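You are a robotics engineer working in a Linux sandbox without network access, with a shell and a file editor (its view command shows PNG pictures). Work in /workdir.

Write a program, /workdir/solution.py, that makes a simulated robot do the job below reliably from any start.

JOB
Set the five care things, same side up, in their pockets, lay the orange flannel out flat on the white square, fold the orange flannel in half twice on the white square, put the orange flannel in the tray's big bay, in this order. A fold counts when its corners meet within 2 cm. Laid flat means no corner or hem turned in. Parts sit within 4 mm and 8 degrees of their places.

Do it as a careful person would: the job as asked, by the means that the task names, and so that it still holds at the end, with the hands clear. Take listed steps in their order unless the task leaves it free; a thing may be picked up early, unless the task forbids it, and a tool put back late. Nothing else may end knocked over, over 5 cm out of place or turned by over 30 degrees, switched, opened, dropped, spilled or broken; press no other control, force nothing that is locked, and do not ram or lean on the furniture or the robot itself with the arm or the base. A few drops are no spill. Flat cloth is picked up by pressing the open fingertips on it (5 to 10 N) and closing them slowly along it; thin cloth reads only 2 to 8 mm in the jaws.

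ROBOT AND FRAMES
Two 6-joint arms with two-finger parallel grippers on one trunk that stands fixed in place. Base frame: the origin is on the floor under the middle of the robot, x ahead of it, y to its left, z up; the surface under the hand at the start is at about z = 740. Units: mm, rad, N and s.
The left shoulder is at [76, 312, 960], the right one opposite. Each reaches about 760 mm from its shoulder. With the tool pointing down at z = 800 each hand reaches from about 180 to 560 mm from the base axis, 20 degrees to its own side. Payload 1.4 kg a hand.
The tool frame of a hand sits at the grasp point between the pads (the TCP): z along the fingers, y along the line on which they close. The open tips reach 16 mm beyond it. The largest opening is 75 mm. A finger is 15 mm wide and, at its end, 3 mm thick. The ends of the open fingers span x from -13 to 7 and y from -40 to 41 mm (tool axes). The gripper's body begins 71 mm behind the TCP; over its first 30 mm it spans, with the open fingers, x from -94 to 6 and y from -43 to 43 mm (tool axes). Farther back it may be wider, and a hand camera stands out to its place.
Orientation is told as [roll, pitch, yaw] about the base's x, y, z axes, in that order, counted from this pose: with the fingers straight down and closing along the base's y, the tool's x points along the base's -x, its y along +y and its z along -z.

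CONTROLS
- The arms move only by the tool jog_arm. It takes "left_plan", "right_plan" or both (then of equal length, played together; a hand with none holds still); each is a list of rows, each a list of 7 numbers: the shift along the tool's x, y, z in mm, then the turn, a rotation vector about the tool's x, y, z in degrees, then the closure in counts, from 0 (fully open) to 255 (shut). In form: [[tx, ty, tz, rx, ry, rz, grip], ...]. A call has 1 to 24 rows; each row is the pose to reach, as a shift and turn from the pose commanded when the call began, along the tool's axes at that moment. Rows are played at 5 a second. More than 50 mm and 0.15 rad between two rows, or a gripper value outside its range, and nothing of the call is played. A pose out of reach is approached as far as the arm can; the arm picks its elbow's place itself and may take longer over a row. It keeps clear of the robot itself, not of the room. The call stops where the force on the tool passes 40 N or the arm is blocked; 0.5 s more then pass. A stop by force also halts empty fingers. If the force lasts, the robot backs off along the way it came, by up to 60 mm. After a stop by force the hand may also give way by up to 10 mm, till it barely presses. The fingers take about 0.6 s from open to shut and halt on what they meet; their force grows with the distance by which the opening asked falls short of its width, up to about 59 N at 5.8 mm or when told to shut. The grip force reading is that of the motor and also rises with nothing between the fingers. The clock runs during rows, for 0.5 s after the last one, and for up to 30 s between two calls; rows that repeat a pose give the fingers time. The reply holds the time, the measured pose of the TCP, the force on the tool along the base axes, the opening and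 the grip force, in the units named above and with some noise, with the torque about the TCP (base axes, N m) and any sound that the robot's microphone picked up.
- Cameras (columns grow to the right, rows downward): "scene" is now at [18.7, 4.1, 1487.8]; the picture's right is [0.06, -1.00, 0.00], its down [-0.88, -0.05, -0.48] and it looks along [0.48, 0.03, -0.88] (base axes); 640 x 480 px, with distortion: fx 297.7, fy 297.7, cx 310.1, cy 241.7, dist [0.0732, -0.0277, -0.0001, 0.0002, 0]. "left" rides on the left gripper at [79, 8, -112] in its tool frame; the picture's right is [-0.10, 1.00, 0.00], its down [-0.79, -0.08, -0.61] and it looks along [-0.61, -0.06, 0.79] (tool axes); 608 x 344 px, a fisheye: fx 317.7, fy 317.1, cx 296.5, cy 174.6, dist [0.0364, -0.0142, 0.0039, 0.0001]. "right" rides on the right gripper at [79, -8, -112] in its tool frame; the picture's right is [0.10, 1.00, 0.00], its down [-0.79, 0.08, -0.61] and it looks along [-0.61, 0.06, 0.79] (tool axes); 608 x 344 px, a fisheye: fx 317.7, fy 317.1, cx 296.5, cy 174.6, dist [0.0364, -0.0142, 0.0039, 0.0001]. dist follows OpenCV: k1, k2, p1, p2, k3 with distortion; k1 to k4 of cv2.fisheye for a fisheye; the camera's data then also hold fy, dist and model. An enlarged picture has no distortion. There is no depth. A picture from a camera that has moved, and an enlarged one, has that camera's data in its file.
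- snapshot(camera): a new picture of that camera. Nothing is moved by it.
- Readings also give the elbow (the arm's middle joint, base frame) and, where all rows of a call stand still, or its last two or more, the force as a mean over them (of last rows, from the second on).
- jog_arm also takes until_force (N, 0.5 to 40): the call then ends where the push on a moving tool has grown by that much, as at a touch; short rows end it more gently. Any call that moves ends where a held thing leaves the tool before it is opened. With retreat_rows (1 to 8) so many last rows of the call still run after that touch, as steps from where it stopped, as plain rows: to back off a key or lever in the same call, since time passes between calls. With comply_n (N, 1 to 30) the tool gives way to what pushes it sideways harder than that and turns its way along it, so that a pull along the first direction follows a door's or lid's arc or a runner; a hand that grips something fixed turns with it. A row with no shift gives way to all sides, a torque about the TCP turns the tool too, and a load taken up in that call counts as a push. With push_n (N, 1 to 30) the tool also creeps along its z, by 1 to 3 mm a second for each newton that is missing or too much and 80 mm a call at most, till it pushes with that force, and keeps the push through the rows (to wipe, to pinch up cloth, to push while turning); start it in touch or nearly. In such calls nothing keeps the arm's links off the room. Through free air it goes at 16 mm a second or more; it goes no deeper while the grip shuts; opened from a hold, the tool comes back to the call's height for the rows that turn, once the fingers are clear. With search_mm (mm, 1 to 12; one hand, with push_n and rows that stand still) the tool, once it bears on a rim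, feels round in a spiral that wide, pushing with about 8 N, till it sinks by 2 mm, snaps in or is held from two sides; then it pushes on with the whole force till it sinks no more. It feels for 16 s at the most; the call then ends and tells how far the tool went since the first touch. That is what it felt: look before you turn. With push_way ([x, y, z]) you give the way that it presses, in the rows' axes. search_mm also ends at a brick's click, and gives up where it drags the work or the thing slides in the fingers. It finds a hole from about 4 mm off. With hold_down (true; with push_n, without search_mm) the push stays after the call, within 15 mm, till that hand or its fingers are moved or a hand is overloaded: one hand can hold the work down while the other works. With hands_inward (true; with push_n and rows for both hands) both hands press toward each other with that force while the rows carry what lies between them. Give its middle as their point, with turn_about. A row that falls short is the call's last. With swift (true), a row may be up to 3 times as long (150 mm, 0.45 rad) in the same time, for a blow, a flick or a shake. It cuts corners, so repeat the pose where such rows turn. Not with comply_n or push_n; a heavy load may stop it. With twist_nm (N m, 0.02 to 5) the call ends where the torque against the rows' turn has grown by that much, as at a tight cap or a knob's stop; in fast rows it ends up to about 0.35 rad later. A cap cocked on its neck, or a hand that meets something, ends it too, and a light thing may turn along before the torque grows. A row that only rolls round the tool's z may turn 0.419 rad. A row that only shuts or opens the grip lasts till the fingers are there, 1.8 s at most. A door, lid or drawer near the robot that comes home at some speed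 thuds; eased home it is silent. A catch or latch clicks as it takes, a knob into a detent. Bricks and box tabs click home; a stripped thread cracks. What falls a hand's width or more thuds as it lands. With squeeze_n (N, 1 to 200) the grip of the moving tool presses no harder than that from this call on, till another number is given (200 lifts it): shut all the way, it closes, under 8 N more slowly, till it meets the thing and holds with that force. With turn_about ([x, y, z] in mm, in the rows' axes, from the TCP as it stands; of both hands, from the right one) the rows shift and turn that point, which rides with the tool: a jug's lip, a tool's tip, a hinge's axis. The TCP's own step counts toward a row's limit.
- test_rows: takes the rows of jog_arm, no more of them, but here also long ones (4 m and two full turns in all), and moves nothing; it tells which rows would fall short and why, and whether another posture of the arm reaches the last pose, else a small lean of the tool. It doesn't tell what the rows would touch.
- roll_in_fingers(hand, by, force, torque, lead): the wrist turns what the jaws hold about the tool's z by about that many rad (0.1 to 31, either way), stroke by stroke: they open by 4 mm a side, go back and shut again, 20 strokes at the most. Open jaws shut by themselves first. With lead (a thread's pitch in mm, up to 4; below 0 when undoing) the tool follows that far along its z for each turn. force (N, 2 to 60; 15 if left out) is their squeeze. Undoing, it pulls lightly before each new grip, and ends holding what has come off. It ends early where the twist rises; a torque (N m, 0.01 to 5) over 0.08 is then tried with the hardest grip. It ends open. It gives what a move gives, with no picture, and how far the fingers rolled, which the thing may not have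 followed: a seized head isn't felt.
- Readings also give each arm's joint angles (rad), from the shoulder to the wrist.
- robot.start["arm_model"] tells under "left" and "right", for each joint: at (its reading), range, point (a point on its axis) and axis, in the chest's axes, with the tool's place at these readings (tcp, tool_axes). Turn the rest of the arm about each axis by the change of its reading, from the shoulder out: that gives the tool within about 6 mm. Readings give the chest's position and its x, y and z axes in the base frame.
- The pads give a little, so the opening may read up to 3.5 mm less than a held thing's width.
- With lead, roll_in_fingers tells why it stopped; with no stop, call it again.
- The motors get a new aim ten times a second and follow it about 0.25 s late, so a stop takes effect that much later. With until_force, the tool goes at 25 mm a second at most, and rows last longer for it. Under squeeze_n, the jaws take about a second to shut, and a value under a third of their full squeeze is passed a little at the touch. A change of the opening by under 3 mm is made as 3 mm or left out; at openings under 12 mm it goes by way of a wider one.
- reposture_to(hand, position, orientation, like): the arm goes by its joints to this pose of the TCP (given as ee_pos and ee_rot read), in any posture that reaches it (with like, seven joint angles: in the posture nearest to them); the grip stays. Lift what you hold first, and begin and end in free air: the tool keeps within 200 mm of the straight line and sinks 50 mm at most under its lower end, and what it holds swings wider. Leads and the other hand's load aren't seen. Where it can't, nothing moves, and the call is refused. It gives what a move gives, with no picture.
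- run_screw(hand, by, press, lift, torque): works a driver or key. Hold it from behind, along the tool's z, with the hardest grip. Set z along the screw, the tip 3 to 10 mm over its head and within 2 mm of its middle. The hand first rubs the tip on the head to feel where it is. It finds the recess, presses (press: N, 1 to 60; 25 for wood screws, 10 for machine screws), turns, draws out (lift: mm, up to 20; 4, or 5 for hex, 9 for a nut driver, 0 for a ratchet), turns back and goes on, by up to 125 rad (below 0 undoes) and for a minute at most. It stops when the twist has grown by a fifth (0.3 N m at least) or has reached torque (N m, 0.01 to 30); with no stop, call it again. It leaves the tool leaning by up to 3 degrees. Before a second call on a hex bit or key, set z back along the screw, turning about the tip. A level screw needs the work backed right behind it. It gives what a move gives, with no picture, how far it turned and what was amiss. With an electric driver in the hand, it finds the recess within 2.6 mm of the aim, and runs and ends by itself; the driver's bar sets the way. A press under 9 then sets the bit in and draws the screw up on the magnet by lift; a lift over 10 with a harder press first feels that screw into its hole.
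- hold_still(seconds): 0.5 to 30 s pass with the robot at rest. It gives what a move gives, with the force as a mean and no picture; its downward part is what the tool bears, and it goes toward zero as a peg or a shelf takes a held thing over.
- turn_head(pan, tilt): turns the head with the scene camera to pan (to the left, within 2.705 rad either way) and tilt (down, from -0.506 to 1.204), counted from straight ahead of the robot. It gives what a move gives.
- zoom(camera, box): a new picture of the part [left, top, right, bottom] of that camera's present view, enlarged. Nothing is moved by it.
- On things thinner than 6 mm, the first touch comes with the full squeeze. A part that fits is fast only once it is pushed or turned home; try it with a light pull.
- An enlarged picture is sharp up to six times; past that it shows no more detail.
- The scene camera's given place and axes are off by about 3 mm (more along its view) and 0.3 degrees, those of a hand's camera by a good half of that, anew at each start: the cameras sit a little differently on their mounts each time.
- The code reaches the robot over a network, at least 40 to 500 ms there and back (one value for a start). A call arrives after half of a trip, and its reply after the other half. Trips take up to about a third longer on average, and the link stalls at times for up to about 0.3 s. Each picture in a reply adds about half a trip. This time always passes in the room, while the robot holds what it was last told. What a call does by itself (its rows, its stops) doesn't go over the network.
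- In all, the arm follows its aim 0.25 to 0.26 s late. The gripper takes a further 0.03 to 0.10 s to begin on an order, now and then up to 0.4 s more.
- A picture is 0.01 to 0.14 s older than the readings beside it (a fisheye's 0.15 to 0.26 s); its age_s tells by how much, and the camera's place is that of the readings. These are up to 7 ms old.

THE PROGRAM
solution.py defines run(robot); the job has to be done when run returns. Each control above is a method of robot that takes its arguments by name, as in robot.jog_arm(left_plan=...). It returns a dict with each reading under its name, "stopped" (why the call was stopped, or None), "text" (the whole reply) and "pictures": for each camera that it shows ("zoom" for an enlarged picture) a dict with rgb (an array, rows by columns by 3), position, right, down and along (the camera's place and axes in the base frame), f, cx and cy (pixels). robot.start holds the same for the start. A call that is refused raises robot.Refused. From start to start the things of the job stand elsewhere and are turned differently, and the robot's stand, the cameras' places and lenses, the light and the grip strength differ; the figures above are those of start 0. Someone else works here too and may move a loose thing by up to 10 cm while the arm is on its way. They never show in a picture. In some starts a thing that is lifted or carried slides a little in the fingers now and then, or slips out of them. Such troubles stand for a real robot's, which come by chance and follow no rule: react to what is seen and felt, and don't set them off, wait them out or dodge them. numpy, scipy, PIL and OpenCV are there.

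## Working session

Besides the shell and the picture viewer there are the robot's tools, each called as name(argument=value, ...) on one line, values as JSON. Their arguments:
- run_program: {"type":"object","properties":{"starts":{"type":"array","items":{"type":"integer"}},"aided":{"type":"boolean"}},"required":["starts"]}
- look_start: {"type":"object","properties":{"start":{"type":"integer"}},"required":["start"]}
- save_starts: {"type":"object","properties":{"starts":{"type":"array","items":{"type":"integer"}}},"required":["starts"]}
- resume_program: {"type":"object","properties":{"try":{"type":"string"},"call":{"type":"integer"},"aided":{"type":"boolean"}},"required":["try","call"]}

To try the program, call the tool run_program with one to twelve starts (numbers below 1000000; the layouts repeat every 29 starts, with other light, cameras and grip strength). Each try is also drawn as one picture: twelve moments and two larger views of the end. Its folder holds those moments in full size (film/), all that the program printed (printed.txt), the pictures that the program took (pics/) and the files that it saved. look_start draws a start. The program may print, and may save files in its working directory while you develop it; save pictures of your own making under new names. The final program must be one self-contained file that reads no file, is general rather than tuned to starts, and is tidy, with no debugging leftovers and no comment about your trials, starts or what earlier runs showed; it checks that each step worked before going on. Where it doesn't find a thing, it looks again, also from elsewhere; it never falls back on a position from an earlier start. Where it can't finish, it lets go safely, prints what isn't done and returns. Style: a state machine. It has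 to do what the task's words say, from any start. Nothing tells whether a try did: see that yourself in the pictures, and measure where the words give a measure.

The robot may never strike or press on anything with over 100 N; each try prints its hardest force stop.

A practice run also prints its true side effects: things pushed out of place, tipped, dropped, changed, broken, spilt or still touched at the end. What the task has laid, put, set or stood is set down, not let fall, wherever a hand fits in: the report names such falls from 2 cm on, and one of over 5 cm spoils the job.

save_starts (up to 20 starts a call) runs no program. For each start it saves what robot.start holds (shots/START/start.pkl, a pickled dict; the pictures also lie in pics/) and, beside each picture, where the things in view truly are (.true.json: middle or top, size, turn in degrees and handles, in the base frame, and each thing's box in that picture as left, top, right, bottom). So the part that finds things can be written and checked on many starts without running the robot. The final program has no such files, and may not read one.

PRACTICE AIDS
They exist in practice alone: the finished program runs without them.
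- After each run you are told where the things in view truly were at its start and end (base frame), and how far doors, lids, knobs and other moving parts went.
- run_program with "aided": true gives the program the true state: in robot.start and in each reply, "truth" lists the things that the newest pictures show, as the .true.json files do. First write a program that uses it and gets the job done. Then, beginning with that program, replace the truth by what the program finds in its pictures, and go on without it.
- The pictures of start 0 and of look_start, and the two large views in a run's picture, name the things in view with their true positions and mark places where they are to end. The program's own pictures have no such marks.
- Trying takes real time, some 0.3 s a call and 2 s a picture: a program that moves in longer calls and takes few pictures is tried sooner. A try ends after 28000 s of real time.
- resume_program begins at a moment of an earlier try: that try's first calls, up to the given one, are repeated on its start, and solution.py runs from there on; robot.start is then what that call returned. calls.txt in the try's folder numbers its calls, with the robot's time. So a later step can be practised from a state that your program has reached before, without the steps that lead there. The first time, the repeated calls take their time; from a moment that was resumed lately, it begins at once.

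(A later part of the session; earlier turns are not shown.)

```bash
cd /workdir && cat src/g_plan.py
```

```text
PAD = np.array([1.5, 0.0, 9.0])
PLATFORM_EDGE, PLATFORM_TOP = 160.0, 895.0
HAND_BODY = np.array([[x, y, z] for x in (-94, -40, 13) for y in (-60, -30, 0, 30, 60) for z in (-68, -100)]
                     + [[x, y, z] for x in (60, 102) for y in (-28, 0, 28) for z in (-95, -135)]
                     + [[x, y, z] for x in (-85, -5) for y in (-40, 40) for z in (-130, -170)], float)
FINGER_SKIN = np.array([[x, y, z] for z, back, thick in ((16, -2, 3), (8, -8, 4), (0, -14, 5), (-12, -22, 9),
                                                        (-25, -31, 14), (-45, -46, 20))
                        for x in (6.5, (6.5 + back) / 2, back) for y in (0, thick)], float)


def hand_points(opening, half_width=60.0):
    finger = FINGER_SKIN + [0, opening / 2, 0]
    return np.vstack([finger, finger * [1, -1, 1], np.clip(HAND_BODY, [-200, -half_width, -200], [200, half_width, 0])])


class Thing:
    """One care thing: its kind, its pose, the pocket that it sits in, if any, and whether it was well seen."""

    def __init__(self, kind, T, pocket=None, sure=False):
        self.kind, self.T, self.pocket, self.sure = kind, T, pocket, sure

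    def covers(self, point, margin=0.0):
        return plan_distance(apply(inverse(self.T), point), self.kind.size, self.kind.corner) < margin


class Table:
    """What is known to lie on the table."""

    def __init__(self, tray, square):
        self.tray, self.square, self.things = tray, square, []
        self.cloth, self.bay_empty, self.mishaps = None, True, []

    def pocket_pose(self, pocket):
        return self.tray @ pose(np.eye(3), [*pocket, POCKET_FLOOR])

    def free_pockets(self, kind):
        return [p for p in kind.pockets if all(thing.pocket != p for thing in self.things)]

    def move_tray(self, tray):
        for thing in self.things:
            thing.T = tray @ inverse(self.tray) @ thing.T if thing.pocket else thing.T
        self.tray = tray

    def on_tray(self, point):
        return plan_distance(apply(inverse(self.tray), point), TRAY_SIZE, 8) < 0

    def solids(self, points, skip):
        """For each solid on the table but the skipped ones: how far the points are beside it, and its top."""
        blocks = [(thing.T, thing.kind.size, thing.kind.corner) for thing in self.things if thing not in skip]
        for T, size, corner in blocks + ([] if self.cloth is None or "cloth" in skip else [(*self.cloth, 0.0)]):
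            yield plan_distance((points - T[:3, 3]) @ rot_z(yaw_of(T)), size, corner), T[2, 3] + size[2]
        if "tray" not in skip:
            local = apply(inverse(self.tray), points)
            outside = plan_distance(local, TRAY_SIZE, 8)
            yield np.maximum(outside, -plan_distance(local - BAY_CENTRE, BAY_SIZE, 0)), TABLE + TRAY_TOP
            yield outside, TABLE + BAY_FLOOR
        yield points[..., 0] - PLATFORM_EDGE, PLATFORM_TOP

    def clearance(self, points, *skip):
        """How far the nearest of the points is from the table and all solids."""
        gaps = [np.maximum(beside, points[:, 2] - top).min() for beside, top in self.solids(points, skip)]
        return min(points[:, 2].min() - TABLE, *gaps)

    def room(self, points, *skip):
        """How far the nearest of the points is, sideways, from all solids."""
        return min(beside.min() for beside, _ in self.solids(points, skip))

    def lifts(self, points, margin, *skip):
        """By how much each set of points has to be raised to clear everything by the margin."""
        lifts = [np.where(beside < margin + 4, top - points[..., 2], -np.inf).max(-1)
                 for beside, top in self.solids(points, skip)]
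        return np.max(lifts + [TABLE - points[..., 2].min(-1)], 0) + margin


class Grasp:
    """A way to hold a thing: the jaws close across one of its two level axes and are tilted about it."""

    TILTS = (0.0, 0.12, -0.12, 0.24, -0.24, 0.36, -0.36, 0.46, 0.54, 0.62, 0.7, 0.77, 0.84)
    SPARE_TO_TAKE, SPARE_TO_LEAVE, BACK = 21.0, 9.0, 45.0

    def __init__(self, kind, across, tilt, height=None, turns=(0.0, math.pi)):
        self.kind, self.across, self.tilt, self.turns = kind, across, tilt, np.array(turns)
        self.width, self.height = kind.size[across], height or kind.grip
        self.key = (id(kind), across, tilt, self.height, turns)

    @classmethod
    def pairs(cls, kind, after):
        """The grasps to take a thing with, each with the same hold as it is when the thing is left.
        One that lies on its side is set upright by tilting the jaws through a right angle."""
        if after is not kind:
            return [(cls(kind, 0, sense * tilt, turns=(turn,)), cls(after, kind.across, sense * (tilt - math.pi / 2), after.height / 2))
                    for sense, turn in ((1, math.pi), (-1, 0.0)) for tilt in (0.72, 0.785, 0.85)]
        sides = (0, 1) if kind is ERASER else (0,)
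        return [(grasp, grasp) for grasp in (cls(kind, across, tilt) for tilt in cls.TILTS for across in sides)]

    def headings(self, arm, T):
        if self.kind.round:
            return arm.bearing(T[:3, 3]) + np.radians([0, 20, -20, 45, -45, 70, -70, 90, -90])
        return yaw_of(T) + (1 - self.across) * math.pi / 2 + self.turns

    def tool(self, T, heading, back=0.0, rise=0.0):
        R = tool_axes(heading, self.tilt)
        return pose(R, apply(T, [0, 0, self.height]) + UP * rise - R @ (PAD + [0, 0, back]))

    def cost(self, table, arm, thing, T, heading, leaving):
        """How awkward it is to take or leave the thing at the pose T; None if it can't be done."""
        tool, on_tray = self.tool(T, heading), table.on_tray(T[:3, 3])
        q = arm.easy_joints(tool, 0.75 if on_tray and leaving else 0.55)
        away = self.tool(T, heading, self.BACK, 10)
        if q is None or any(arm.easy_joints(goal, 0.5) is None for goal in (away, shifted(tool, UP * 45))):
            return None
        points = hand_points(self.width + (self.SPARE_TO_LEAVE if leaving else self.SPARE_TO_TAKE))
        gap = min(table.clearance(apply(goal, points), thing) for goal in (shifted(tool, UP * 9 * on_tray), away))
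        if gap < 3:
            return None
        roll = wrap(heading - arm.bearing(T[:3, 3]))
        mishaps = sum(1.5 if abs(wrap(heading - way)) < 0.2 else 0.7
                      for place, way in table.mishaps if way is not None and np.linalg.norm(place - T[:2, 3]) < 20)
        return mishaps + 0.15 * roll ** 2 + (8 if on_tray else 3) * max(0, 1.15 - q[2]) ** 2 + (max(0, 12 - gap) / 7) ** 2


class Leg:
    """One arm takes a thing and leaves it: in a pocket, or on the table for the next leg."""

    def __init__(self, cost, arm, thing, grasps, headings, goal, pocket):
        self.cost, self.arm, self.thing, self.grasps = cost, arm, thing, grasps
        self.headings, self.goal, self.pocket = headings, goal, pocket


class Drag:
    """Fingertips move a thing or the tray along the table: from behind it, or pressed on its top."""

    def __init__(self, arm, tool, shift, opening):
        self.arm, self.tool, self.shift, self.opening = arm, tool, shift, opening
        self.thing, self.outcome, self.on_top = None, None, False


def pushed(T, size, contact, shift):
    """The poses that a block goes through while a fingertip that sticks to a point of it makes the shift."""
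    poses, steps = [], math.ceil(np.linalg.norm(shift) / 15)
    for _ in range(steps):
        lever = np.cross(UP, T[:3, :3] @ contact) / math.sqrt(size[:2] @ size[:2] / 15)
        slide = np.linalg.solve(np.eye(3) + np.outer(lever, lever), shift / steps)
        T = nudged(T, [*slide, 0, 0, lever @ slide / math.sqrt(size[:2] @ size[:2] / 15)])
        poses.append(T)
    return poses


class Planner:
    """Finds the easiest ways to get things into their pockets."""

    RELAY_COST, AWKWARD, HARD_TO_TAKE = 1.0, 2.2, 4.2

    def __init__(self, table, arms):
        self.table, self.arms, self.known = table, arms, {}

    def berth(self, arm, thing, grasp, T, leaving):
        """The cost and the hand's heading of the best way to take or leave a thing at the pose, or None."""
        key = (arm.side, id(thing), grasp.key, T.tobytes(), leaving)
            near = np.linalg.norm(T[:2, 3] - arm.kin.foot) < 545 + 230 * abs(grasp.tilt)
            options = [(grasp.cost(self.table, arm, thing, T, heading, leaving), heading)
                       for heading in (grasp.headings(arm, T) if near else [])]
            self.known[key] = min((option for option in options if option[0] is not None), default=None)

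    def ease(self, thing, T, leaving):
        """The least cost of taking or leaving a thing at a pose."""
        options = [(self.berth(arm, thing, grasp, T, leaving), grasp)
                   for arm in self.arms for grasp, _ in Grasp.pairs(thing.kind, thing.kind)]
        return min((berth[0] + 4 * grasp.tilt ** 2 for berth, grasp in options if berth), default=math.inf)

    def leg(self, thing, start, goal, after, pocket=None):
        best = None
        for arm in self.arms:
            for grasps in Grasp.pairs(thing.kind, after):
                cost = 0.2 * grasps[0].across + grasps[0].tilt ** 2 * (4 if pocket else 1.5)
                take = (best is None or cost < best.cost) and self.berth(arm, thing, grasps[0], start, False)
                leave = take and self.berth(arm, thing, grasps[1], goal, True)
                if leave and (best is None or cost + take[0] + leave[0] < best.cost):
                    best = Leg(cost + take[0] + leave[0], arm, thing, grasps, (take[1], leave[1]), goal, pocket)
        return best

    def nearest_arm(self, T):
        return min(self.arms, key=lambda arm: np.linalg.norm(T[:2, 3] - arm.kin.foot))

    def free_poses(self, thing, kind, arms, turns):
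        """Free places on the table that suit the arms, the handiest first."""
        places = []
        for x, y, z in ground_grid((250, -480), (620, 481), TABLE, 30.0).reshape(-1, 3):
            strain = sum((max(0, abs(np.linalg.norm([x, y] - arm.kin.foot) - 390) - 60) / 100) ** 2 for arm in arms)
            bearing = np.mean([arm.bearing((x, y)) for arm in arms])
            for rank, turn in enumerate(turns if strain < 6 else ()):
                T = flat_pose(x, y, bearing + math.pi / 2 + turn)
                room = self.table.room(apply(T, kind.hull), thing)
                if room > 18:
                    detour = np.linalg.norm(T[:2, 3] - thing.T[:2, 3]) / 2000
                    places.append((strain + (max(0, 55 - room) / 30) ** 2 + 0.05 * rank + detour, len(places), T))
        places = [T for _, _, T in sorted(places)]
        return places[:4] + places[4:60:5] + places[60:300:21]

    def two_legs(self, thing, places, after, goal, goal_kind, pocket):
        firsts = []
        for T in places:
            first = self.leg(thing, thing.T, T, after)
            second = first and self.leg(thing, T, T if goal is None else goal, goal_kind, pocket)
            if second:
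                first.cost += second.cost + self.RELAY_COST
                firsts.append(first)
                if len(firsts) == 3:
                    break
        return firsts

    def to_pocket(self, thing):
        """The first leg of the easiest way into a free pocket, with the cost of the whole way; or None."""
        legs, kind = [], thing.kind
        for pocket in self.table.free_pockets(kind):
            goal = self.table.pocket_pose(pocket)
            direct = self.leg(thing, thing.T, goal, kind, pocket)
            legs += [direct] if direct else []
            least = self.ease(thing, goal, True) + self.RELAY_COST
            if least < min((leg.cost for leg in legs), default=math.inf):
                arms = [self.nearest_arm(thing.T), self.nearest_arm(goal)]
                places = self.free_poses(thing, kind, arms, (0.0,) if kind.round else (0.0, 0.5, -0.5))
                legs += self.two_legs(thing, places, kind, goal, kind, pocket)
        return min(legs, key=lambda leg: leg.cost, default=None)

    def set_upright(self, thing):
        """The leg that rights a thing that lies on its side, or that turns it so that it can be righted."""
        kind, arms = thing.kind, [self.nearest_arm(thing.T)]
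        quarter = math.pi / 2
        for T in self.free_poses(thing, kind.upright, arms, (0.0,) if kind.upright.round else (0.0, quarter)):
            leg = self.leg(thing, thing.T, T, kind.upright)
            if leg:
                return leg
        places = self.free_poses(thing, kind, arms, (0.0, quarter, -quarter))
        return min(self.two_legs(thing, places, kind, None, kind.upright, None), key=lambda leg: leg.cost, default=None)

    def sweeps(self, arm, tool, shift, opening, *skip):
        """Whether the arm can take its fingertips along the shift without the hand meeting anything else."""
        if any(arm.easy_joints(shifted(tool, move), 0.42) is None for move in (0, UP * 30, shift, shift + UP * 30)):
            return False
        points = apply(tool, hand_points(opening))
        return self.table.clearance(np.vstack([points + shift * s for s in np.linspace(0, 1, 6)]), *skip) > 2

    def drag_thing(self, thing, contact, shift):
        """The plainest way to move a thing by the contact point: from behind, or pressing on its top or far edge."""
        postures = [(0.0, tilt, 0.0) for tilt in np.arange(0, 0.85, 0.12)]
        postures += [(side * math.pi / 2, 0.0, -side * lean) for side in (1, -1) for lean in np.arange(0, 1.15, 0.14)]
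        arm, on_top = self.nearest_arm(thing.T), contact[2] > thing.kind.height - 5
        for roll, tilt, lean in sorted(postures, key=lambda p: abs(p[0]) / 2 + p[1] + abs(p[2])):
            R, opening = tool_axes(arm.bearing(thing.T[:3, 3]) + roll, tilt, lean), 4.0 if roll or on_top else 18.0
            for gap in (0,) if on_top else (12, 20, 28, 36):
                tool, way = pose(R, apply(thing.T, contact) - unit(shift) * gap - R @ TIP), shift + unit(shift) * gap
                if on_top or self.table.clearance(apply(tool, hand_points(opening))) > 7:
                    if self.sweeps(arm, tool, way, opening, thing):
                        drag = Drag(arm, tool, way, opening)
                        drag.thing, drag.on_top = thing, on_top
                        return drag
                    break
        return None

    def draw_nearer(self, thing):
        """A drag that brings a thing to where it is easier to take, or turns it so; or None."""
        kind, arm, options = thing.kind, self.nearest_arm(thing.T), []
        for turn in np.radians([0, 25, -25, 50, -50, 75, -75]):
            way = -rot_z(arm.bearing(thing.T[:3, 3]) + turn)[:, 0]
            contacts, back = [(np.array([0, 0, kind.height]), 4.0)] * (kind is TIN), -way @ thing.T[:3, :3]
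            for along in (0, 40, -40) if kind is BRUSH else (0,):
                line = [0, along, 10] + np.arange(70.0)[:, None] * back
                side = line[(plan_distance(line, kind.size, kind.corner) > 0).argmax()]
                contacts += [(side, 0.2 + 0.3 * abs(turn)), (side + back * 12 + UP * (kind.height - 14), 2 + abs(turn))]
            for contact, cost in contacts:
                for i, T in enumerate(pushed(thing.T, kind.size, contact, way * (45 if kind is BRUSH else 135))):
                    if self.table.room(apply(T, kind.hull), thing) < min(12, 4 * i + 3):
                        break
                    if i % 3 == 2:
                        ease = min(self.ease(thing, T, False), 9) + np.linalg.norm(T[:2, 3] - arm.kin.foot) / 500
                        options.append((cost + ease + i / 8, len(options), contact, way * 15 * (i + 1), T))
        drags = ((self.drag_thing(thing, contact, shift), outcome) for _, _, contact, shift, outcome in sorted(options))
        failed = sum(np.linalg.norm(place - thing.T[:2, 3]) < 20 for place, way in self.table.mishaps if way is None)
        drags = list(itertools.islice((pair for pair in drags if pair[0]), 3 * failed + 1))
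        if not drags or failed > 3:
            return None
        drag, drag.outcome = drags[-1]
        return drag

    def tray_can_go(self, shift):
        outline = apply(self.table.tray, box_edges(0, 0, 0, *TRAY_SIZE, 0, step=12).points)
        seated = [thing for thing in self.table.things if self.table.on_tray(thing.T[:3, 3])]
        at_first = self.table.room(outline, "tray", *seated)
        sweep = np.vstack([outline + shift * s for s in np.linspace(0.2, 1, 9)])
        return self.table.room(sweep, "tray", *seated) > min(10, at_first - 1)

    def tray_drag(self, push):
        """A drag that pushes the tray by one of its walls with the fingers spread; push: along one of its axes."""
        tray, way = self.table.tray, unit(push)
        if not self.tray_can_go(tray[:3, :3] @ push):
            return None
        outside = TRAY_BALANCE * abs(way[1]) - way * [*TRAY_SIZE, 0] / 2
        inside = BAY_CENTRE + [50 * abs(way[1]), 0, 0] + way * [*BAY_SIZE, 0] / 2
        seated = [thing for thing in self.table.things if thing.pocket]
        for tilt in (0, 0.12, -0.12, 0.24, -0.24, 0.36, -0.36, 0.48, 0.6, 0.72):
            for arm, wall, gap in itertools.product(self.arms, [outside] + [inside] * self.table.bay_empty, (14, 22, 30)):
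                point = apply(tray, wall - way * gap + UP * 13)
                bearing = arm.bearing(point)
                tool = tips_at(point, bearing + wrap(yaw_of(tray) + math.pi / 2 * abs(way[1]) - bearing, math.pi), tilt)
                points = apply(inverse(tray) @ tool, hand_points(70.0))
                spare = ((wall - points[points[:, 2] < TRAY_TOP + 2]) @ way).min()
                shift = tray[:3, :3] @ (push + way * spare)
                if self.table.clearance(apply(tray, points)) > 6 and self.sweeps(arm, tool, shift, 70.0, "tray", *seated):
                    drag = Drag(arm, tool, shift, 70.0)
                    drag.outcome = tray @ pose(np.eye(3), push)
                    return drag
        return None

    def with_tray_moved(self, shift):
        table = copy.copy(self.table)
        table.things = [copy.copy(thing) if thing.pocket else thing for thing in table.things]
        table.move_tray(shifted(table.tray, shift))
        return Planner(table, self.arms)

    def draw_tray(self, thing):
        """The shortest drag of the tray that makes one of the thing's pockets easy to reach, or None."""
        for length, way in itertools.product(range(35, 211, 35), ([-1, 0, 0], [1, 0, 0], [0, -1, 0], [0, 1, 0])):
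            shift = self.table.tray[:3, :3] @ way * length
            for pocket in self.table.free_pockets(thing.kind) if shift[0] < 0 and self.tray_can_go(shift) else ():
                ease = self.with_tray_moved(shift).ease(thing, shifted(self.table.pocket_pose(pocket), shift), True)
                drag = ease < self.AWKWARD - 0.7 and self.tray_drag(np.array(way) * length)
                if drag:
                    return drag
        return None

    def tray_back(self, shift):
        """A short drag that takes the tray on along the larger part of the shift, or along the other; or None."""
        parts = sorted(np.diag(shift @ self.table.tray[:3, :3]), key=np.linalg.norm, reverse=True)
        drags = (self.tray_drag(part * min(1, 85 / np.linalg.norm(part))) for part in parts if np.linalg.norm(part) > 14)
        return next((drag for drag in drags if drag), None)

    def next_step(self, things):
        """A leg or a drag that brings one of the things on, the earlier ones first; or None."""
        awkward = []
        for thing in things:
            pockets = map(self.table.pocket_pose, self.table.free_pockets(thing.kind))
            if self.ease(thing, thing.T, False) > self.HARD_TO_TAKE:
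                step = self.draw_nearer(thing)
            elif thing.kind.upright is not thing.kind:
                step = self.set_upright(thing)
            elif min(self.ease(thing, pocket, True) for pocket in pockets) > self.AWKWARD:
                step = self.draw_tray(thing)
            else:
                step = self.to_pocket(thing)
            if step:
                return step
            awkward.append(thing)
        steps = (self.set_upright(thing) if thing.kind.upright is not thing.kind
                 else self.to_pocket(thing) or self.out_of_the_way(thing) for thing in awkward)
        return next((step for step in steps if step), None)

    def out_of_the_way(self, thing):
        """A leg that clears the table between the tray and the robot of a thing whose pocket is out of reach."""
        def in_the_way(T):
            return abs(T[1, 3] - self.table.tray[1, 3]) < 270
        if in_the_way(thing.T):
            for T in self.free_poses(thing, thing.kind, self.arms, (0.0,)):
                leg = not in_the_way(T) and self.leg(thing, thing.T, T, thing.kind)
                if leg:
                    return leg
        return None
```

```bash
cd /workdir && cat src/k_flannel.py src/l_scoop.py src/i_hands.py
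```

```text
def level(point, height=0.0):
    return np.array([point[0], point[1], TABLE + height])


def toward(angle):
    return rot_z(angle)[:, 0]


def angle_of(way):
    return math.atan2(way[1], way[0])


def across(way):
    """The level direction to the left of this one."""
    return np.cross(UP, way)


def enclosed(polygons):
    following = np.roll(polygons, -1, -2)
    return 0.5 * (polygons[..., 0] * following[..., 1] - polygons[..., 1] * following[..., 0]).sum(-1)


class Flannel:
    """The flannel as one picture shows it.

    outline: its edge, laid on the table, and pixels: where that shows;
    corners: the four that span most of it, near right, far right, far left and near left."""

    SIDE = 252.0
    CORNERS = np.array([[-1, -1, 0], [1, -1, 0], [1, 1, 0], [-1, 1, 0]]) / 2

    def __init__(self, view, height=1.5):
        self.view, mask = view, cloth_mask(view)
        contours = cv2.findContours(cv2.morphologyEx(mask, cv2.MORPH_OPEN, np.ones((3, 3))), cv2.RETR_EXTERNAL, cv2.CHAIN_APPROX_NONE)[0]
        contours = sorted((c[:, 0].astype(float) for c in contours if len(c) > 120), key=len, reverse=True)
        if not contours:
            raise Trouble("the flannel is not to be seen")
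        colours = tints(view)
        grey = np.uint8((colours[..., 1] < -0.13) & (colours[..., 2] < 0) & (mask == 0)) * 255
        hidden = cv2.morphologyEx(grey, cv2.MORPH_OPEN, np.ones((7, 7))) | getattr(view, "hidden", 0)
        pixels = np.vstack(contours)
        self.seen = view.inside(pixels, 3) & (sample(cv2.dilate(hidden, np.ones((9, 9))), pixels) == 0)
        self.points = view.on_plane(pixels, TABLE + height) - UP * height
        self.outline, self.pixels = self.points[:len(contours[0])], contours[0]
        self.area = abs(enclosed(self.outline))
        self.corners = self.widest_corners()
        self.middle = self.corners.mean(0)

    def widest_corners(self):
        hull = cv2.approxPolyDP(cv2.convexHull(np.float32(self.outline[:, :2])), 0.8, True)[:, 0].astype(float)
        if len(hull) < 4:
            raise Trouble("the flannel is not to be seen")
        quads = hull[np.array(list(itertools.combinations(range(len(hull)), 4)))]
        quad = quads[np.abs(enclosed(quads)).argmax()]
        quad = quad if enclosed(quad) > 0 else quad[::-1]
        quad = max((np.roll(quad, i, 0) for i in range(4)), key=lambda q: (q * self.CORNERS[:, :2]).sum())
        return np.array([level(corner) for corner in quad])

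    def corner(self, near, outward, reach=30.0):
        """The corner near a point that sticks out in the given direction; None if it doesn't show."""
        close = np.linalg.norm(self.points - near, axis=1) < reach
        best = np.where(close, self.points @ outward, -np.inf).argmax()
        found = close[best] and self.seen[best] and np.linalg.norm(self.points[best] - near) < reach - 3
        return self.points[best] if found else None

    def reach_from(self, point, way):
        """Where a line from the point along the way meets the outline."""
        offsets = self.outline - point
        near = np.abs(offsets @ across(way)) < 8
        if not near.any():
            raise Trouble("the flannel is not where it was")
        return point + way * (offsets[near] @ way).max()

    @property
    def outward(self):
        """For each corner, the way in which it points."""
        corners = self.corners
        return np.array([unit(unit(corners[i] - corners[i - 1]) + unit(corners[i] - corners[i - 3])) for i in range(4)])

    @property
    def along(self):
        """The way from its near side to its far side."""
        return unit(self.corners[1:3].sum(0) - self.corners[[0, 3]].sum(0))

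    @property
    def turn(self):
        offsets = self.corners - self.middle
        return math.atan2(np.cross(self.CORNERS, offsets)[:, 2].sum(), (self.CORNERS * offsets).sum())

    def slack(self, pair):
        """By how much two corners lie nearer to each other than those of the flat flannel."""
        return np.linalg.norm(np.diff(self.CORNERS[pair], axis=0)) * self.SIDE - np.linalg.norm(np.diff(self.corners[pair], axis=0))

    def is_flat(self, slack):
        """Whether it lies spread out, short of its full size by no more than the slack."""
        pairs = itertools.combinations(range(4), 2)
        return max(self.slack(list(pair)) for pair in pairs) < slack and self.area > (self.SIDE - slack) ** 2
def fingertips(point, height, yaw, tilt=0.0, lean=0.0):
    R = tool_axes(yaw, tilt, lean)
    return pose(R, level(point, height) - R @ TIP)


def hands_apart(one, other):
    """The gap between two shut hands at these poses."""
    return np.linalg.norm(apply(one, hand_points(5))[:, None] - apply(other, hand_points(5)), axis=-1).min()


def hand_is_clear(table, arm, tool, opening=5, margin=9):
    """Whether the arm reaches the pose, clear of the robot, and with the hand clear of all but the table and the flannel."""
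    q = arm.easy_joints(tool, 0.52)
    if q is None or np.linalg.norm(np.maximum(arm.kin.chain(q)[1][3, ::2] - [PLATFORM_EDGE, PLATFORM_TOP], 0)) < 58:
        return False
    points = np.maximum(apply(tool, hand_points(opening, 46)), [0, -np.inf, TABLE + BAY_FLOOR + margin + 1])
    return table.clearance(points, "cloth") > margin


def orange_at(view, points):
    """At which of the points of a grid a hand's camera sees the flannel."""
    colours = tints(view)
    return from_above(view, np.float32(colours[..., 0] - colours[..., 1]), points) > 0.9


class Scoop:
    """A hand that holds the flannel's edge flat, with one finger under it and one on it.

    heading: the way the fingers point; side: 1 with the hand's camera to the right of that, else -1;
    dip: how steeply they point down with the jaws open. As the jaws shut, they must point down more."""

    GAPE = 58.0

    def __init__(self, arm, heading, side, dip=0.33):
        self.arm, self.heading, self.side, self.dip = arm, heading, side, dip
        self.way, self.floor = toward(heading), 0.0

    @classmethod
    def find(cls, table, arm, point, way, side, turns=(0, 0.1, -0.1, 0.2, -0.2, 0.3, -0.3)):
        """A scoop that can slide under the flannel's edge at the point, as near as may be along the way; or None."""
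        places = ((-20, 0, 0, cls.GAPE), (-20, 0, 30, cls.GAPE), (22, 10, 0, cls.GAPE), (22, -10, 0, cls.GAPE), (22, 0, 2, 3))
        options = itertools.product((0.33, 0.38, 0.45, 0.53, 0.62, 0.72), turns)
        for dip, turn in sorted(options, key=lambda option: option[0] + abs(option[1]) / 2):
            scoop = cls(arm, angle_of(way) + turn, side, dip)
            if all(hand_is_clear(table, arm, scoop.pose(point + scoop.way * depth + across(way) * aside, height, opening=gap), gap)
                   for depth, aside, height, gap in places):
                return scoop
        return None

    def pose(self, point, height, dip=None, opening=3.0, turn=0.0):
        """The tool's pose with the lower fingertip over the point."""
        heading, dip = self.heading + turn, dip or self.dip + 0.18 * (1 - opening / self.GAPE)
        return fingertips(point + toward(heading) * math.sin(dip) * opening / 2, self.floor + height + math.cos(dip) * opening / 2,
                          heading + self.side * math.pi / 2, 0, self.side * (dip - math.pi / 2))

    def rolled(self, point, height, dip, roll, turn):
        """The pose of the shut jaws, rolled about the fingers."""
        tool = self.pose(point, height, dip, turn=turn)
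        R = tool[:3, :3] @ rot_z(roll)
        return pose(R, apply(tool, TIP) - R @ TIP)

    def track(self, table, point, stations, margin):
        """Clear poses of the shut jaws at stations on their way through the point (run, height, best dip); or None."""
        tools = []
        for run, height, best in stations:
            options = (self.pose(point + self.way * run, height, dip) for dip in sorted(np.arange(0.3, 1.3, 0.1), key=lambda dip: abs(dip - best)))
            tools.append(next((tool for tool in options if hand_is_clear(table, self.arm, tool, 12, margin)), None))
            if tools[-1] is None:
                return None
        return tools

    @property
    def tip(self):
        """The lower fingertip."""
        tips = apply(self.arm.tool, TIP + np.outer([-0.5, 0.5], [0, self.arm.opening, 0]))
        return tips[tips[:, 2].argmin()]

    def work_jaws(self, opening):
        """Open or close the jaws while the lower finger stays just over the table."""
        arm, gaps = self.arm, np.linspace(self.arm.opening, opening, 9)[[1, 2, 3, 4, 5, 6, 7, 8, 8]]
        heights = np.linspace(self.tip[2] - TABLE - self.floor, 2, 4)[[1, 2] + [3] * 7]
        tools = [self.pose(level(self.tip), height, opening=max(3.0, gap)) for height, gap in zip(heights, gaps)]
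        arm.play([arm.kin.forward(arm.need_joints(tool)) for tool in tools], [counts(gap) for gap in gaps])

    def touch_down(self, hands, point):
        """Set the lower fingertip on the table."""
        self.arm.grip = counts(self.GAPE)
        hands.press({self.arm: self.pose(point, 0, opening=self.GAPE)}, 2)
        self.floor = self.tip[2] - TABLE

    def slide(self, *points):
        """Slide the lower fingertip along the table; gives how far it lags behind the last point."""
        arm = self.arm
        stopped = arm.move(*[self.pose(point, 0, opening=arm.opening) for point in points], step=4, rest=2, push_n=2, push_way=arm.down())
        note('slid', stopped, self.floor, (self.tip - points[-1]) @ self.way, (self.tip - points[-1]) @ across(self.way), arm.force)  #D
        if FILM: tipshot(arm, 60)  #D
        if stopped:
            raise Trouble(stopped)
        return level(points[-1]) - level(self.tip)

    def enter(self, door, depth):
        """Slide the finger in at a point of the flannel's edge. It widens toward the side away from the camera."""
        door = door - across(self.way) * self.side * 3.5
        lag = self.slide(door - self.way * 16, door - self.way * 4)
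        self.slide(door + lag, door + lag + self.way * depth)

    def opening_in(self, edge):
        """The place near a point of the flannel's edge at which that stands highest off the table, and the height."""
        view, way, edge = self.arm.picture(), self.way, level(edge, self.floor)
        spots, heights, eye = np.arange(-36, 37.0), np.arange(-14, 26, 0.5), view.T[:3, 3]
        for _ in range(3):
            profile = heights[orange_at(view, edge + spots[:, None, None] * across(way) + heights[:, None] * UP).argmax(1)]
            if (profile > heights[0]).sum() < 20:
                raise Trouble("the flannel is not where it was")
            ray = edge + UP * np.percentile(profile[profile > heights[0]], 15) - eye
            edge = edge + way * ((eye + ray * (edge[2] - eye[2]) / ray[2] - edge) @ way)
        room = np.convolve(profile, np.ones(11) / 11, "same")
        best = np.where(np.abs(spots - 6 * self.side) < 6, room, -np.inf).argmax()
        note('opening', spots[best], room[best], profile[::4], (edge - self.tip) @ way)  #D
        if FILM: tipshot(self.arm, 60)  #D
        return edge + across(way) * spots[best], room[best]

    def clamp(self, least):
        """Shut the jaws just over the table; gives whether they hold cloth that is at least this thick."""
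        for attempt in range(3):
            if attempt:
                self.work_jaws(26)
            self.work_jaws(least + 5)
            self.arm.shut()
            if self.arm.opening < least + 5:
                break
        return self.arm.opening > least

    def leaves_layer(self):
        """Whether some of the flannel hangs or lies beneath the raised clamp."""
        view = self.arm.picture()
        orange = orange_at(view, apply(view.tool, [[[6, self.side * below, z] for below in range(7, 13)] for z in range(4, 15)]))
        note('beneath', orange.mean(), self.arm.opening)  #D
        if FILM: tipshot(self.arm, 70)  #D
        return orange.mean() > 0.3
class Hands:
    """Moves of the two arms over the table, and what they learn from their own cameras."""

    TRAVEL = 85.0

    def __init__(self, link, table):
        self.link, self.table = link, table
        self.left, self.right = self.arms = [Arm(link, "left"), Arm(link, "right")]

    @staticmethod
    def parking(arm):
        return pose(tool_axes(arm.sign * 0.6), [225, arm.sign * 565, TABLE + 215])

    @staticmethod
    def lowest(arm, T):
        return apply(T, hand_points(arm.opening))[:, 2].min() - TABLE

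    def raised(self, arm, T, height):
        """The pose lifted till no part of the hand is below the height, and drawn in if that is out of reach."""
        lift = UP * max(0.0, height - self.lowest(arm, T))
        inward = unit([*(arm.kin.foot - T[:2, 3]), 0])
        for draw in (0, 15, 30, 50, 80, 120):
            for pitch in (0, 0.15, 0.3, 0.5):
                goal = arm.within_limits(nudged(T, [*(lift + inward * draw), *(np.cross(UP, inward) * pitch)]), 0.16)
                if arm.easy_joints(goal, 0.4) is not None:
                    return goal
        return T

    def way_to(self, arm, goal, height=TRAVEL):
        """Poses that lead the empty hand up, across and down to the goal."""
        here = arm.tool
        first, last = self.raised(arm, here, height), self.raised(arm, goal, height)
        a, b = arm.need_joints(first), arm.need_joints(last)
        across = [arm.true_pose(a + (b - a) * s) for s in np.linspace(0, 1, 2 + int(np.abs(b - a).max() / 0.3))[1:-1]]
        return [first] + [self.raised(arm, T, height) for T in across] + [last, goal]

    def travel(self, goals, rest=0, height=TRAVEL):
        """Take one empty hand, or both, to their goals."""
        plans = {}
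        for arm, goal in goals.items():
            *way, end = self.way_to(arm, goal, height)
            path = arm.path(way, 45)
            plans[arm] = (arm.poses(path + arm.path([end], 20, after=path[-1])), None)
        stopped = play(self.link, {arm: (poses + poses[-1:] * rest, None) for arm, (poses, _) in plans.items()})
        if stopped:
            raise Trouble(stopped)

    def park(self, *arms):
        """Take the hands aside, the one that is farther out first."""
        for arm in sorted(arms or self.arms, key=lambda arm: -arm.tip[0]):
            if np.linalg.norm(arm.tool[:3, 3] - self.parking(arm)[:3, 3]) > 40:
                self.travel({arm: self.parking(arm)}, 1)
                if arm.adrift:
                    arm.renew_aim()

    @staticmethod
    def back_off(arm, length):
        """Draw the fingers back along themselves, and a little up."""
        arm.play([shifted(arm.aim, (UP * 10 - arm.aim[:3, 2] * length) * s) for s in np.linspace(0.25, 1, 4)])

    def together(self, ways, step, rest=0, **options):
        """Move the hands through their goals in step with each other; gives the reason for a stop, if any."""
        count = max(math.ceil(len(arm.path(way, step)) / len(way)) for arm, way in ways.items())
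        plans = {arm: arm.poses(arm.path(way, step, count)) for arm, way in ways.items()}
        return play(self.link, {arm: (poses + poses[-1:] * rest, None) for arm, poses in plans.items()}, **options)

    def press(self, tools, force, rows=8):
        """Take the hands to just over these poses and press their fingertips down. Gives the options that keep the push."""
        for arm in sorted(tools, key=lambda arm: tools[arm][0, 3]):
            above = shifted(tools[arm], UP * 12)
            if np.linalg.norm(apply(above, HAND_BODY) - apply(arm.tool, HAND_BODY), axis=1).max() > 75:
                self.travel({arm: above}, 3)
            elif arm.move(above, step=15, rest=3):
                raise Trouble(f"the {arm.side} hand has met something")
        options = dict(push_n=force, push_way=[0, 0, 1] if len(tools) > 1 else [*tools][0].down())
        for _ in range(3):
            aims = {arm: shifted(arm.aim, (tool[:3, 3] - arm.tool[:3, 3]) * [0.8, 0.8, 0]) for arm, tool in tools.items()}
            heights = {arm: arm.tip[2] for arm in tools}
            stopped = play(self.link, {arm: ([aim] * rows, None) for arm, aim in aims.items()}, **options)
            note('pressed', stopped, *[(arm.tip - apply(tool, TIP), arm.force) for arm, tool in tools.items()])  #D
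            if stopped:
                raise Trouble(stopped)
            if all(arm.force[2] > 0.6 * force or arm.tip[2] > heights[arm] - 1 for arm in tools):
                break
        return options

    def draw(self, drags, force):
        """Press with the fingertips of one hand or of both, draw them along the table and lift them."""
        for drag in drags:
            drag.arm.grip = counts(drag.opening)
        options = self.press({drag.arm: drag.tool for drag in drags}, force)
        ends = {drag.arm: shifted(drag.tool, drag.shift + UP * (drag.arm.tool[2, 3] - drag.tool[2, 3])) for drag in drags}
        stopped = self.together({arm: [end] for arm, end in ends.items()}, 8, 3, **options)
        note('drawn', stopped, *[(arm.tool[:3, 3] - end[:3, 3], arm.force) for arm, end in ends.items()])  #D
        self.lift_off(ends, 55)

    def lift_off(self, arms, height):
        """End a push by going straight up."""
        rises = [*np.arange(8, height, 12), height, height]
        stopped = play(self.link, {arm: ([shifted(arm.aim, UP * rise) for rise in rises], None) for arm in arms})
        for arm in arms:
            arm.allow_for_creep()
        return stopped

    def shove(self, drag):
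        """Lower the fingertips behind something, push it along the table and take them away."""
        arm, above = drag.arm, shifted(drag.tool, UP * 30)
        arm.grip = counts(drag.opening)
        self.travel({arm: above})
        arm.settle(above, drag.tool, 3.0, 2)
        view = arm.picture()
        if drag.thing is None:
            self.sight_tray(arm, view)
        elif fit_thing(view, drag.thing.kind, drag.thing.T, (6, 6, 4, 0.02, 0.02, 0.15), 7.0)[1] < 0.3:
            raise Trouble(f"the {drag.thing.kind.name} is not where it was")
        arm.glide(above, drag.tool, until_force=8)
        note('behind', arm.tool[:3, 3] - drag.tool[:3, 3], self.link.last['stopped'])  #D
        if arm.tool[2, 3] - drag.tool[2, 3] < 7:
            arm.move(shifted(drag.tool, drag.shift), step=8, rest=3, lead=arm.offset, until_force=18 if drag.thing else 32)
        note('shoved', arm.tool[:3, 3] - drag.tool[:3, 3] - drag.shift, self.link.last['stopped'], arm.force)  #D
        back = -unit(drag.shift) * 9
        arm.play([shifted(arm.aim, back + UP * h) for h in (0, 0, 12, 30)])

    def sight_tray(self, arm, view):
        camera = self.sight(arm, view, Edges())
        if camera is None:
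            raise Trouble("the tray is not where it was")
        return camera

    def sight(self, arm, view, tape=TAPE, rough=False):
        """Measure the camera's pose against the tray and the square, and learn from it.
        Gives the measured pose, or None if too little of them was matched."""
        table = self.table
        hidden = hide_things(view, table.things, 12 if rough else 5)
        hidden |= cloth_mask(view, 4)

        def model(_, camera):
            return tape.moved(table.square) + tray_edges(table.tray, camera).moved(table.tray)

        def camera(x):
            return nudged(view.T, x, view.tool[:3, 3])

        spread = np.array([8, 8, 8, 0.06, 0.06, 0.06]) * (1 if rough else 0.4)
        reaches = (20, 16, 12) * rough + (10, 7, 5, 4, 3, 2, 1.5, 1, 1)
        x, info, share, count = fit_edges([(view, model, hidden)], lambda x, _: (np.eye(4), camera(x)), np.zeros(6),
                                          lambda x: x / spread, reaches)
        note('sight', arm.side, x[:3], np.degrees(x[3:]), share, count)  #D
        if share < (0.55 if len(tape) else 0.4) or count < 60:
            return None
        measured = camera(x)
        arm.learn(view, measured, info)
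        arm.place(view)
        return measured

    def calibrate(self, arm):
        """Look at the tray and the square from several postures, to learn the arm's errors."""
        square, tray = self.table.square[:3, 3], self.table.tray[:3, 3]
        own, other = (square, tray) if arm is self.left else (tray, square)
        middle = (2 * square + tray) / 3 if arm is self.left else (2 * square + tray) / 3 - [60, 0, 0]
        stations = [(own, 0, 0, 170), (own, -1.0, 0, 120), (own, 1.0, 0.1, 120), (own, 0.2, 0.45, 100),
                    (middle, 0.9 * arm.sign, 0, 110), (middle, -0.5 * arm.sign, 0.3, 110), (own, -0.3, -0.1, 150),
                    (own, 0.5, 0.2, 190), (own, -0.5, 0.2, 140)]
        for target, roll, tilt, height in stations:
            heading = arm.bearing(target) + roll
            goal = pose(tool_axes(heading, tilt), target + rot_z(heading) @ [-70 - 150 * tilt, 0, height])
            inward = unit([*(arm.kin.foot - goal[:2, 3]), 0])
            goals = [shifted(goal, inward * d) for d in range(0, 200, 25)]
            goal = next((T for T in goals if arm.comfortable(T) and T[0, 3] > 230), None)
            if goal is not None and len(arm.sightings) < 6:
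                self.travel({arm: goal}, 4, 100)
                self.sight(arm, arm.picture(), rough=len(arm.sightings) < 3)
        self.park(arm)
        if len(arm.sightings) < 3:
            raise Trouble(f"the {arm.side} hand's camera does not find the tray or the square")
```

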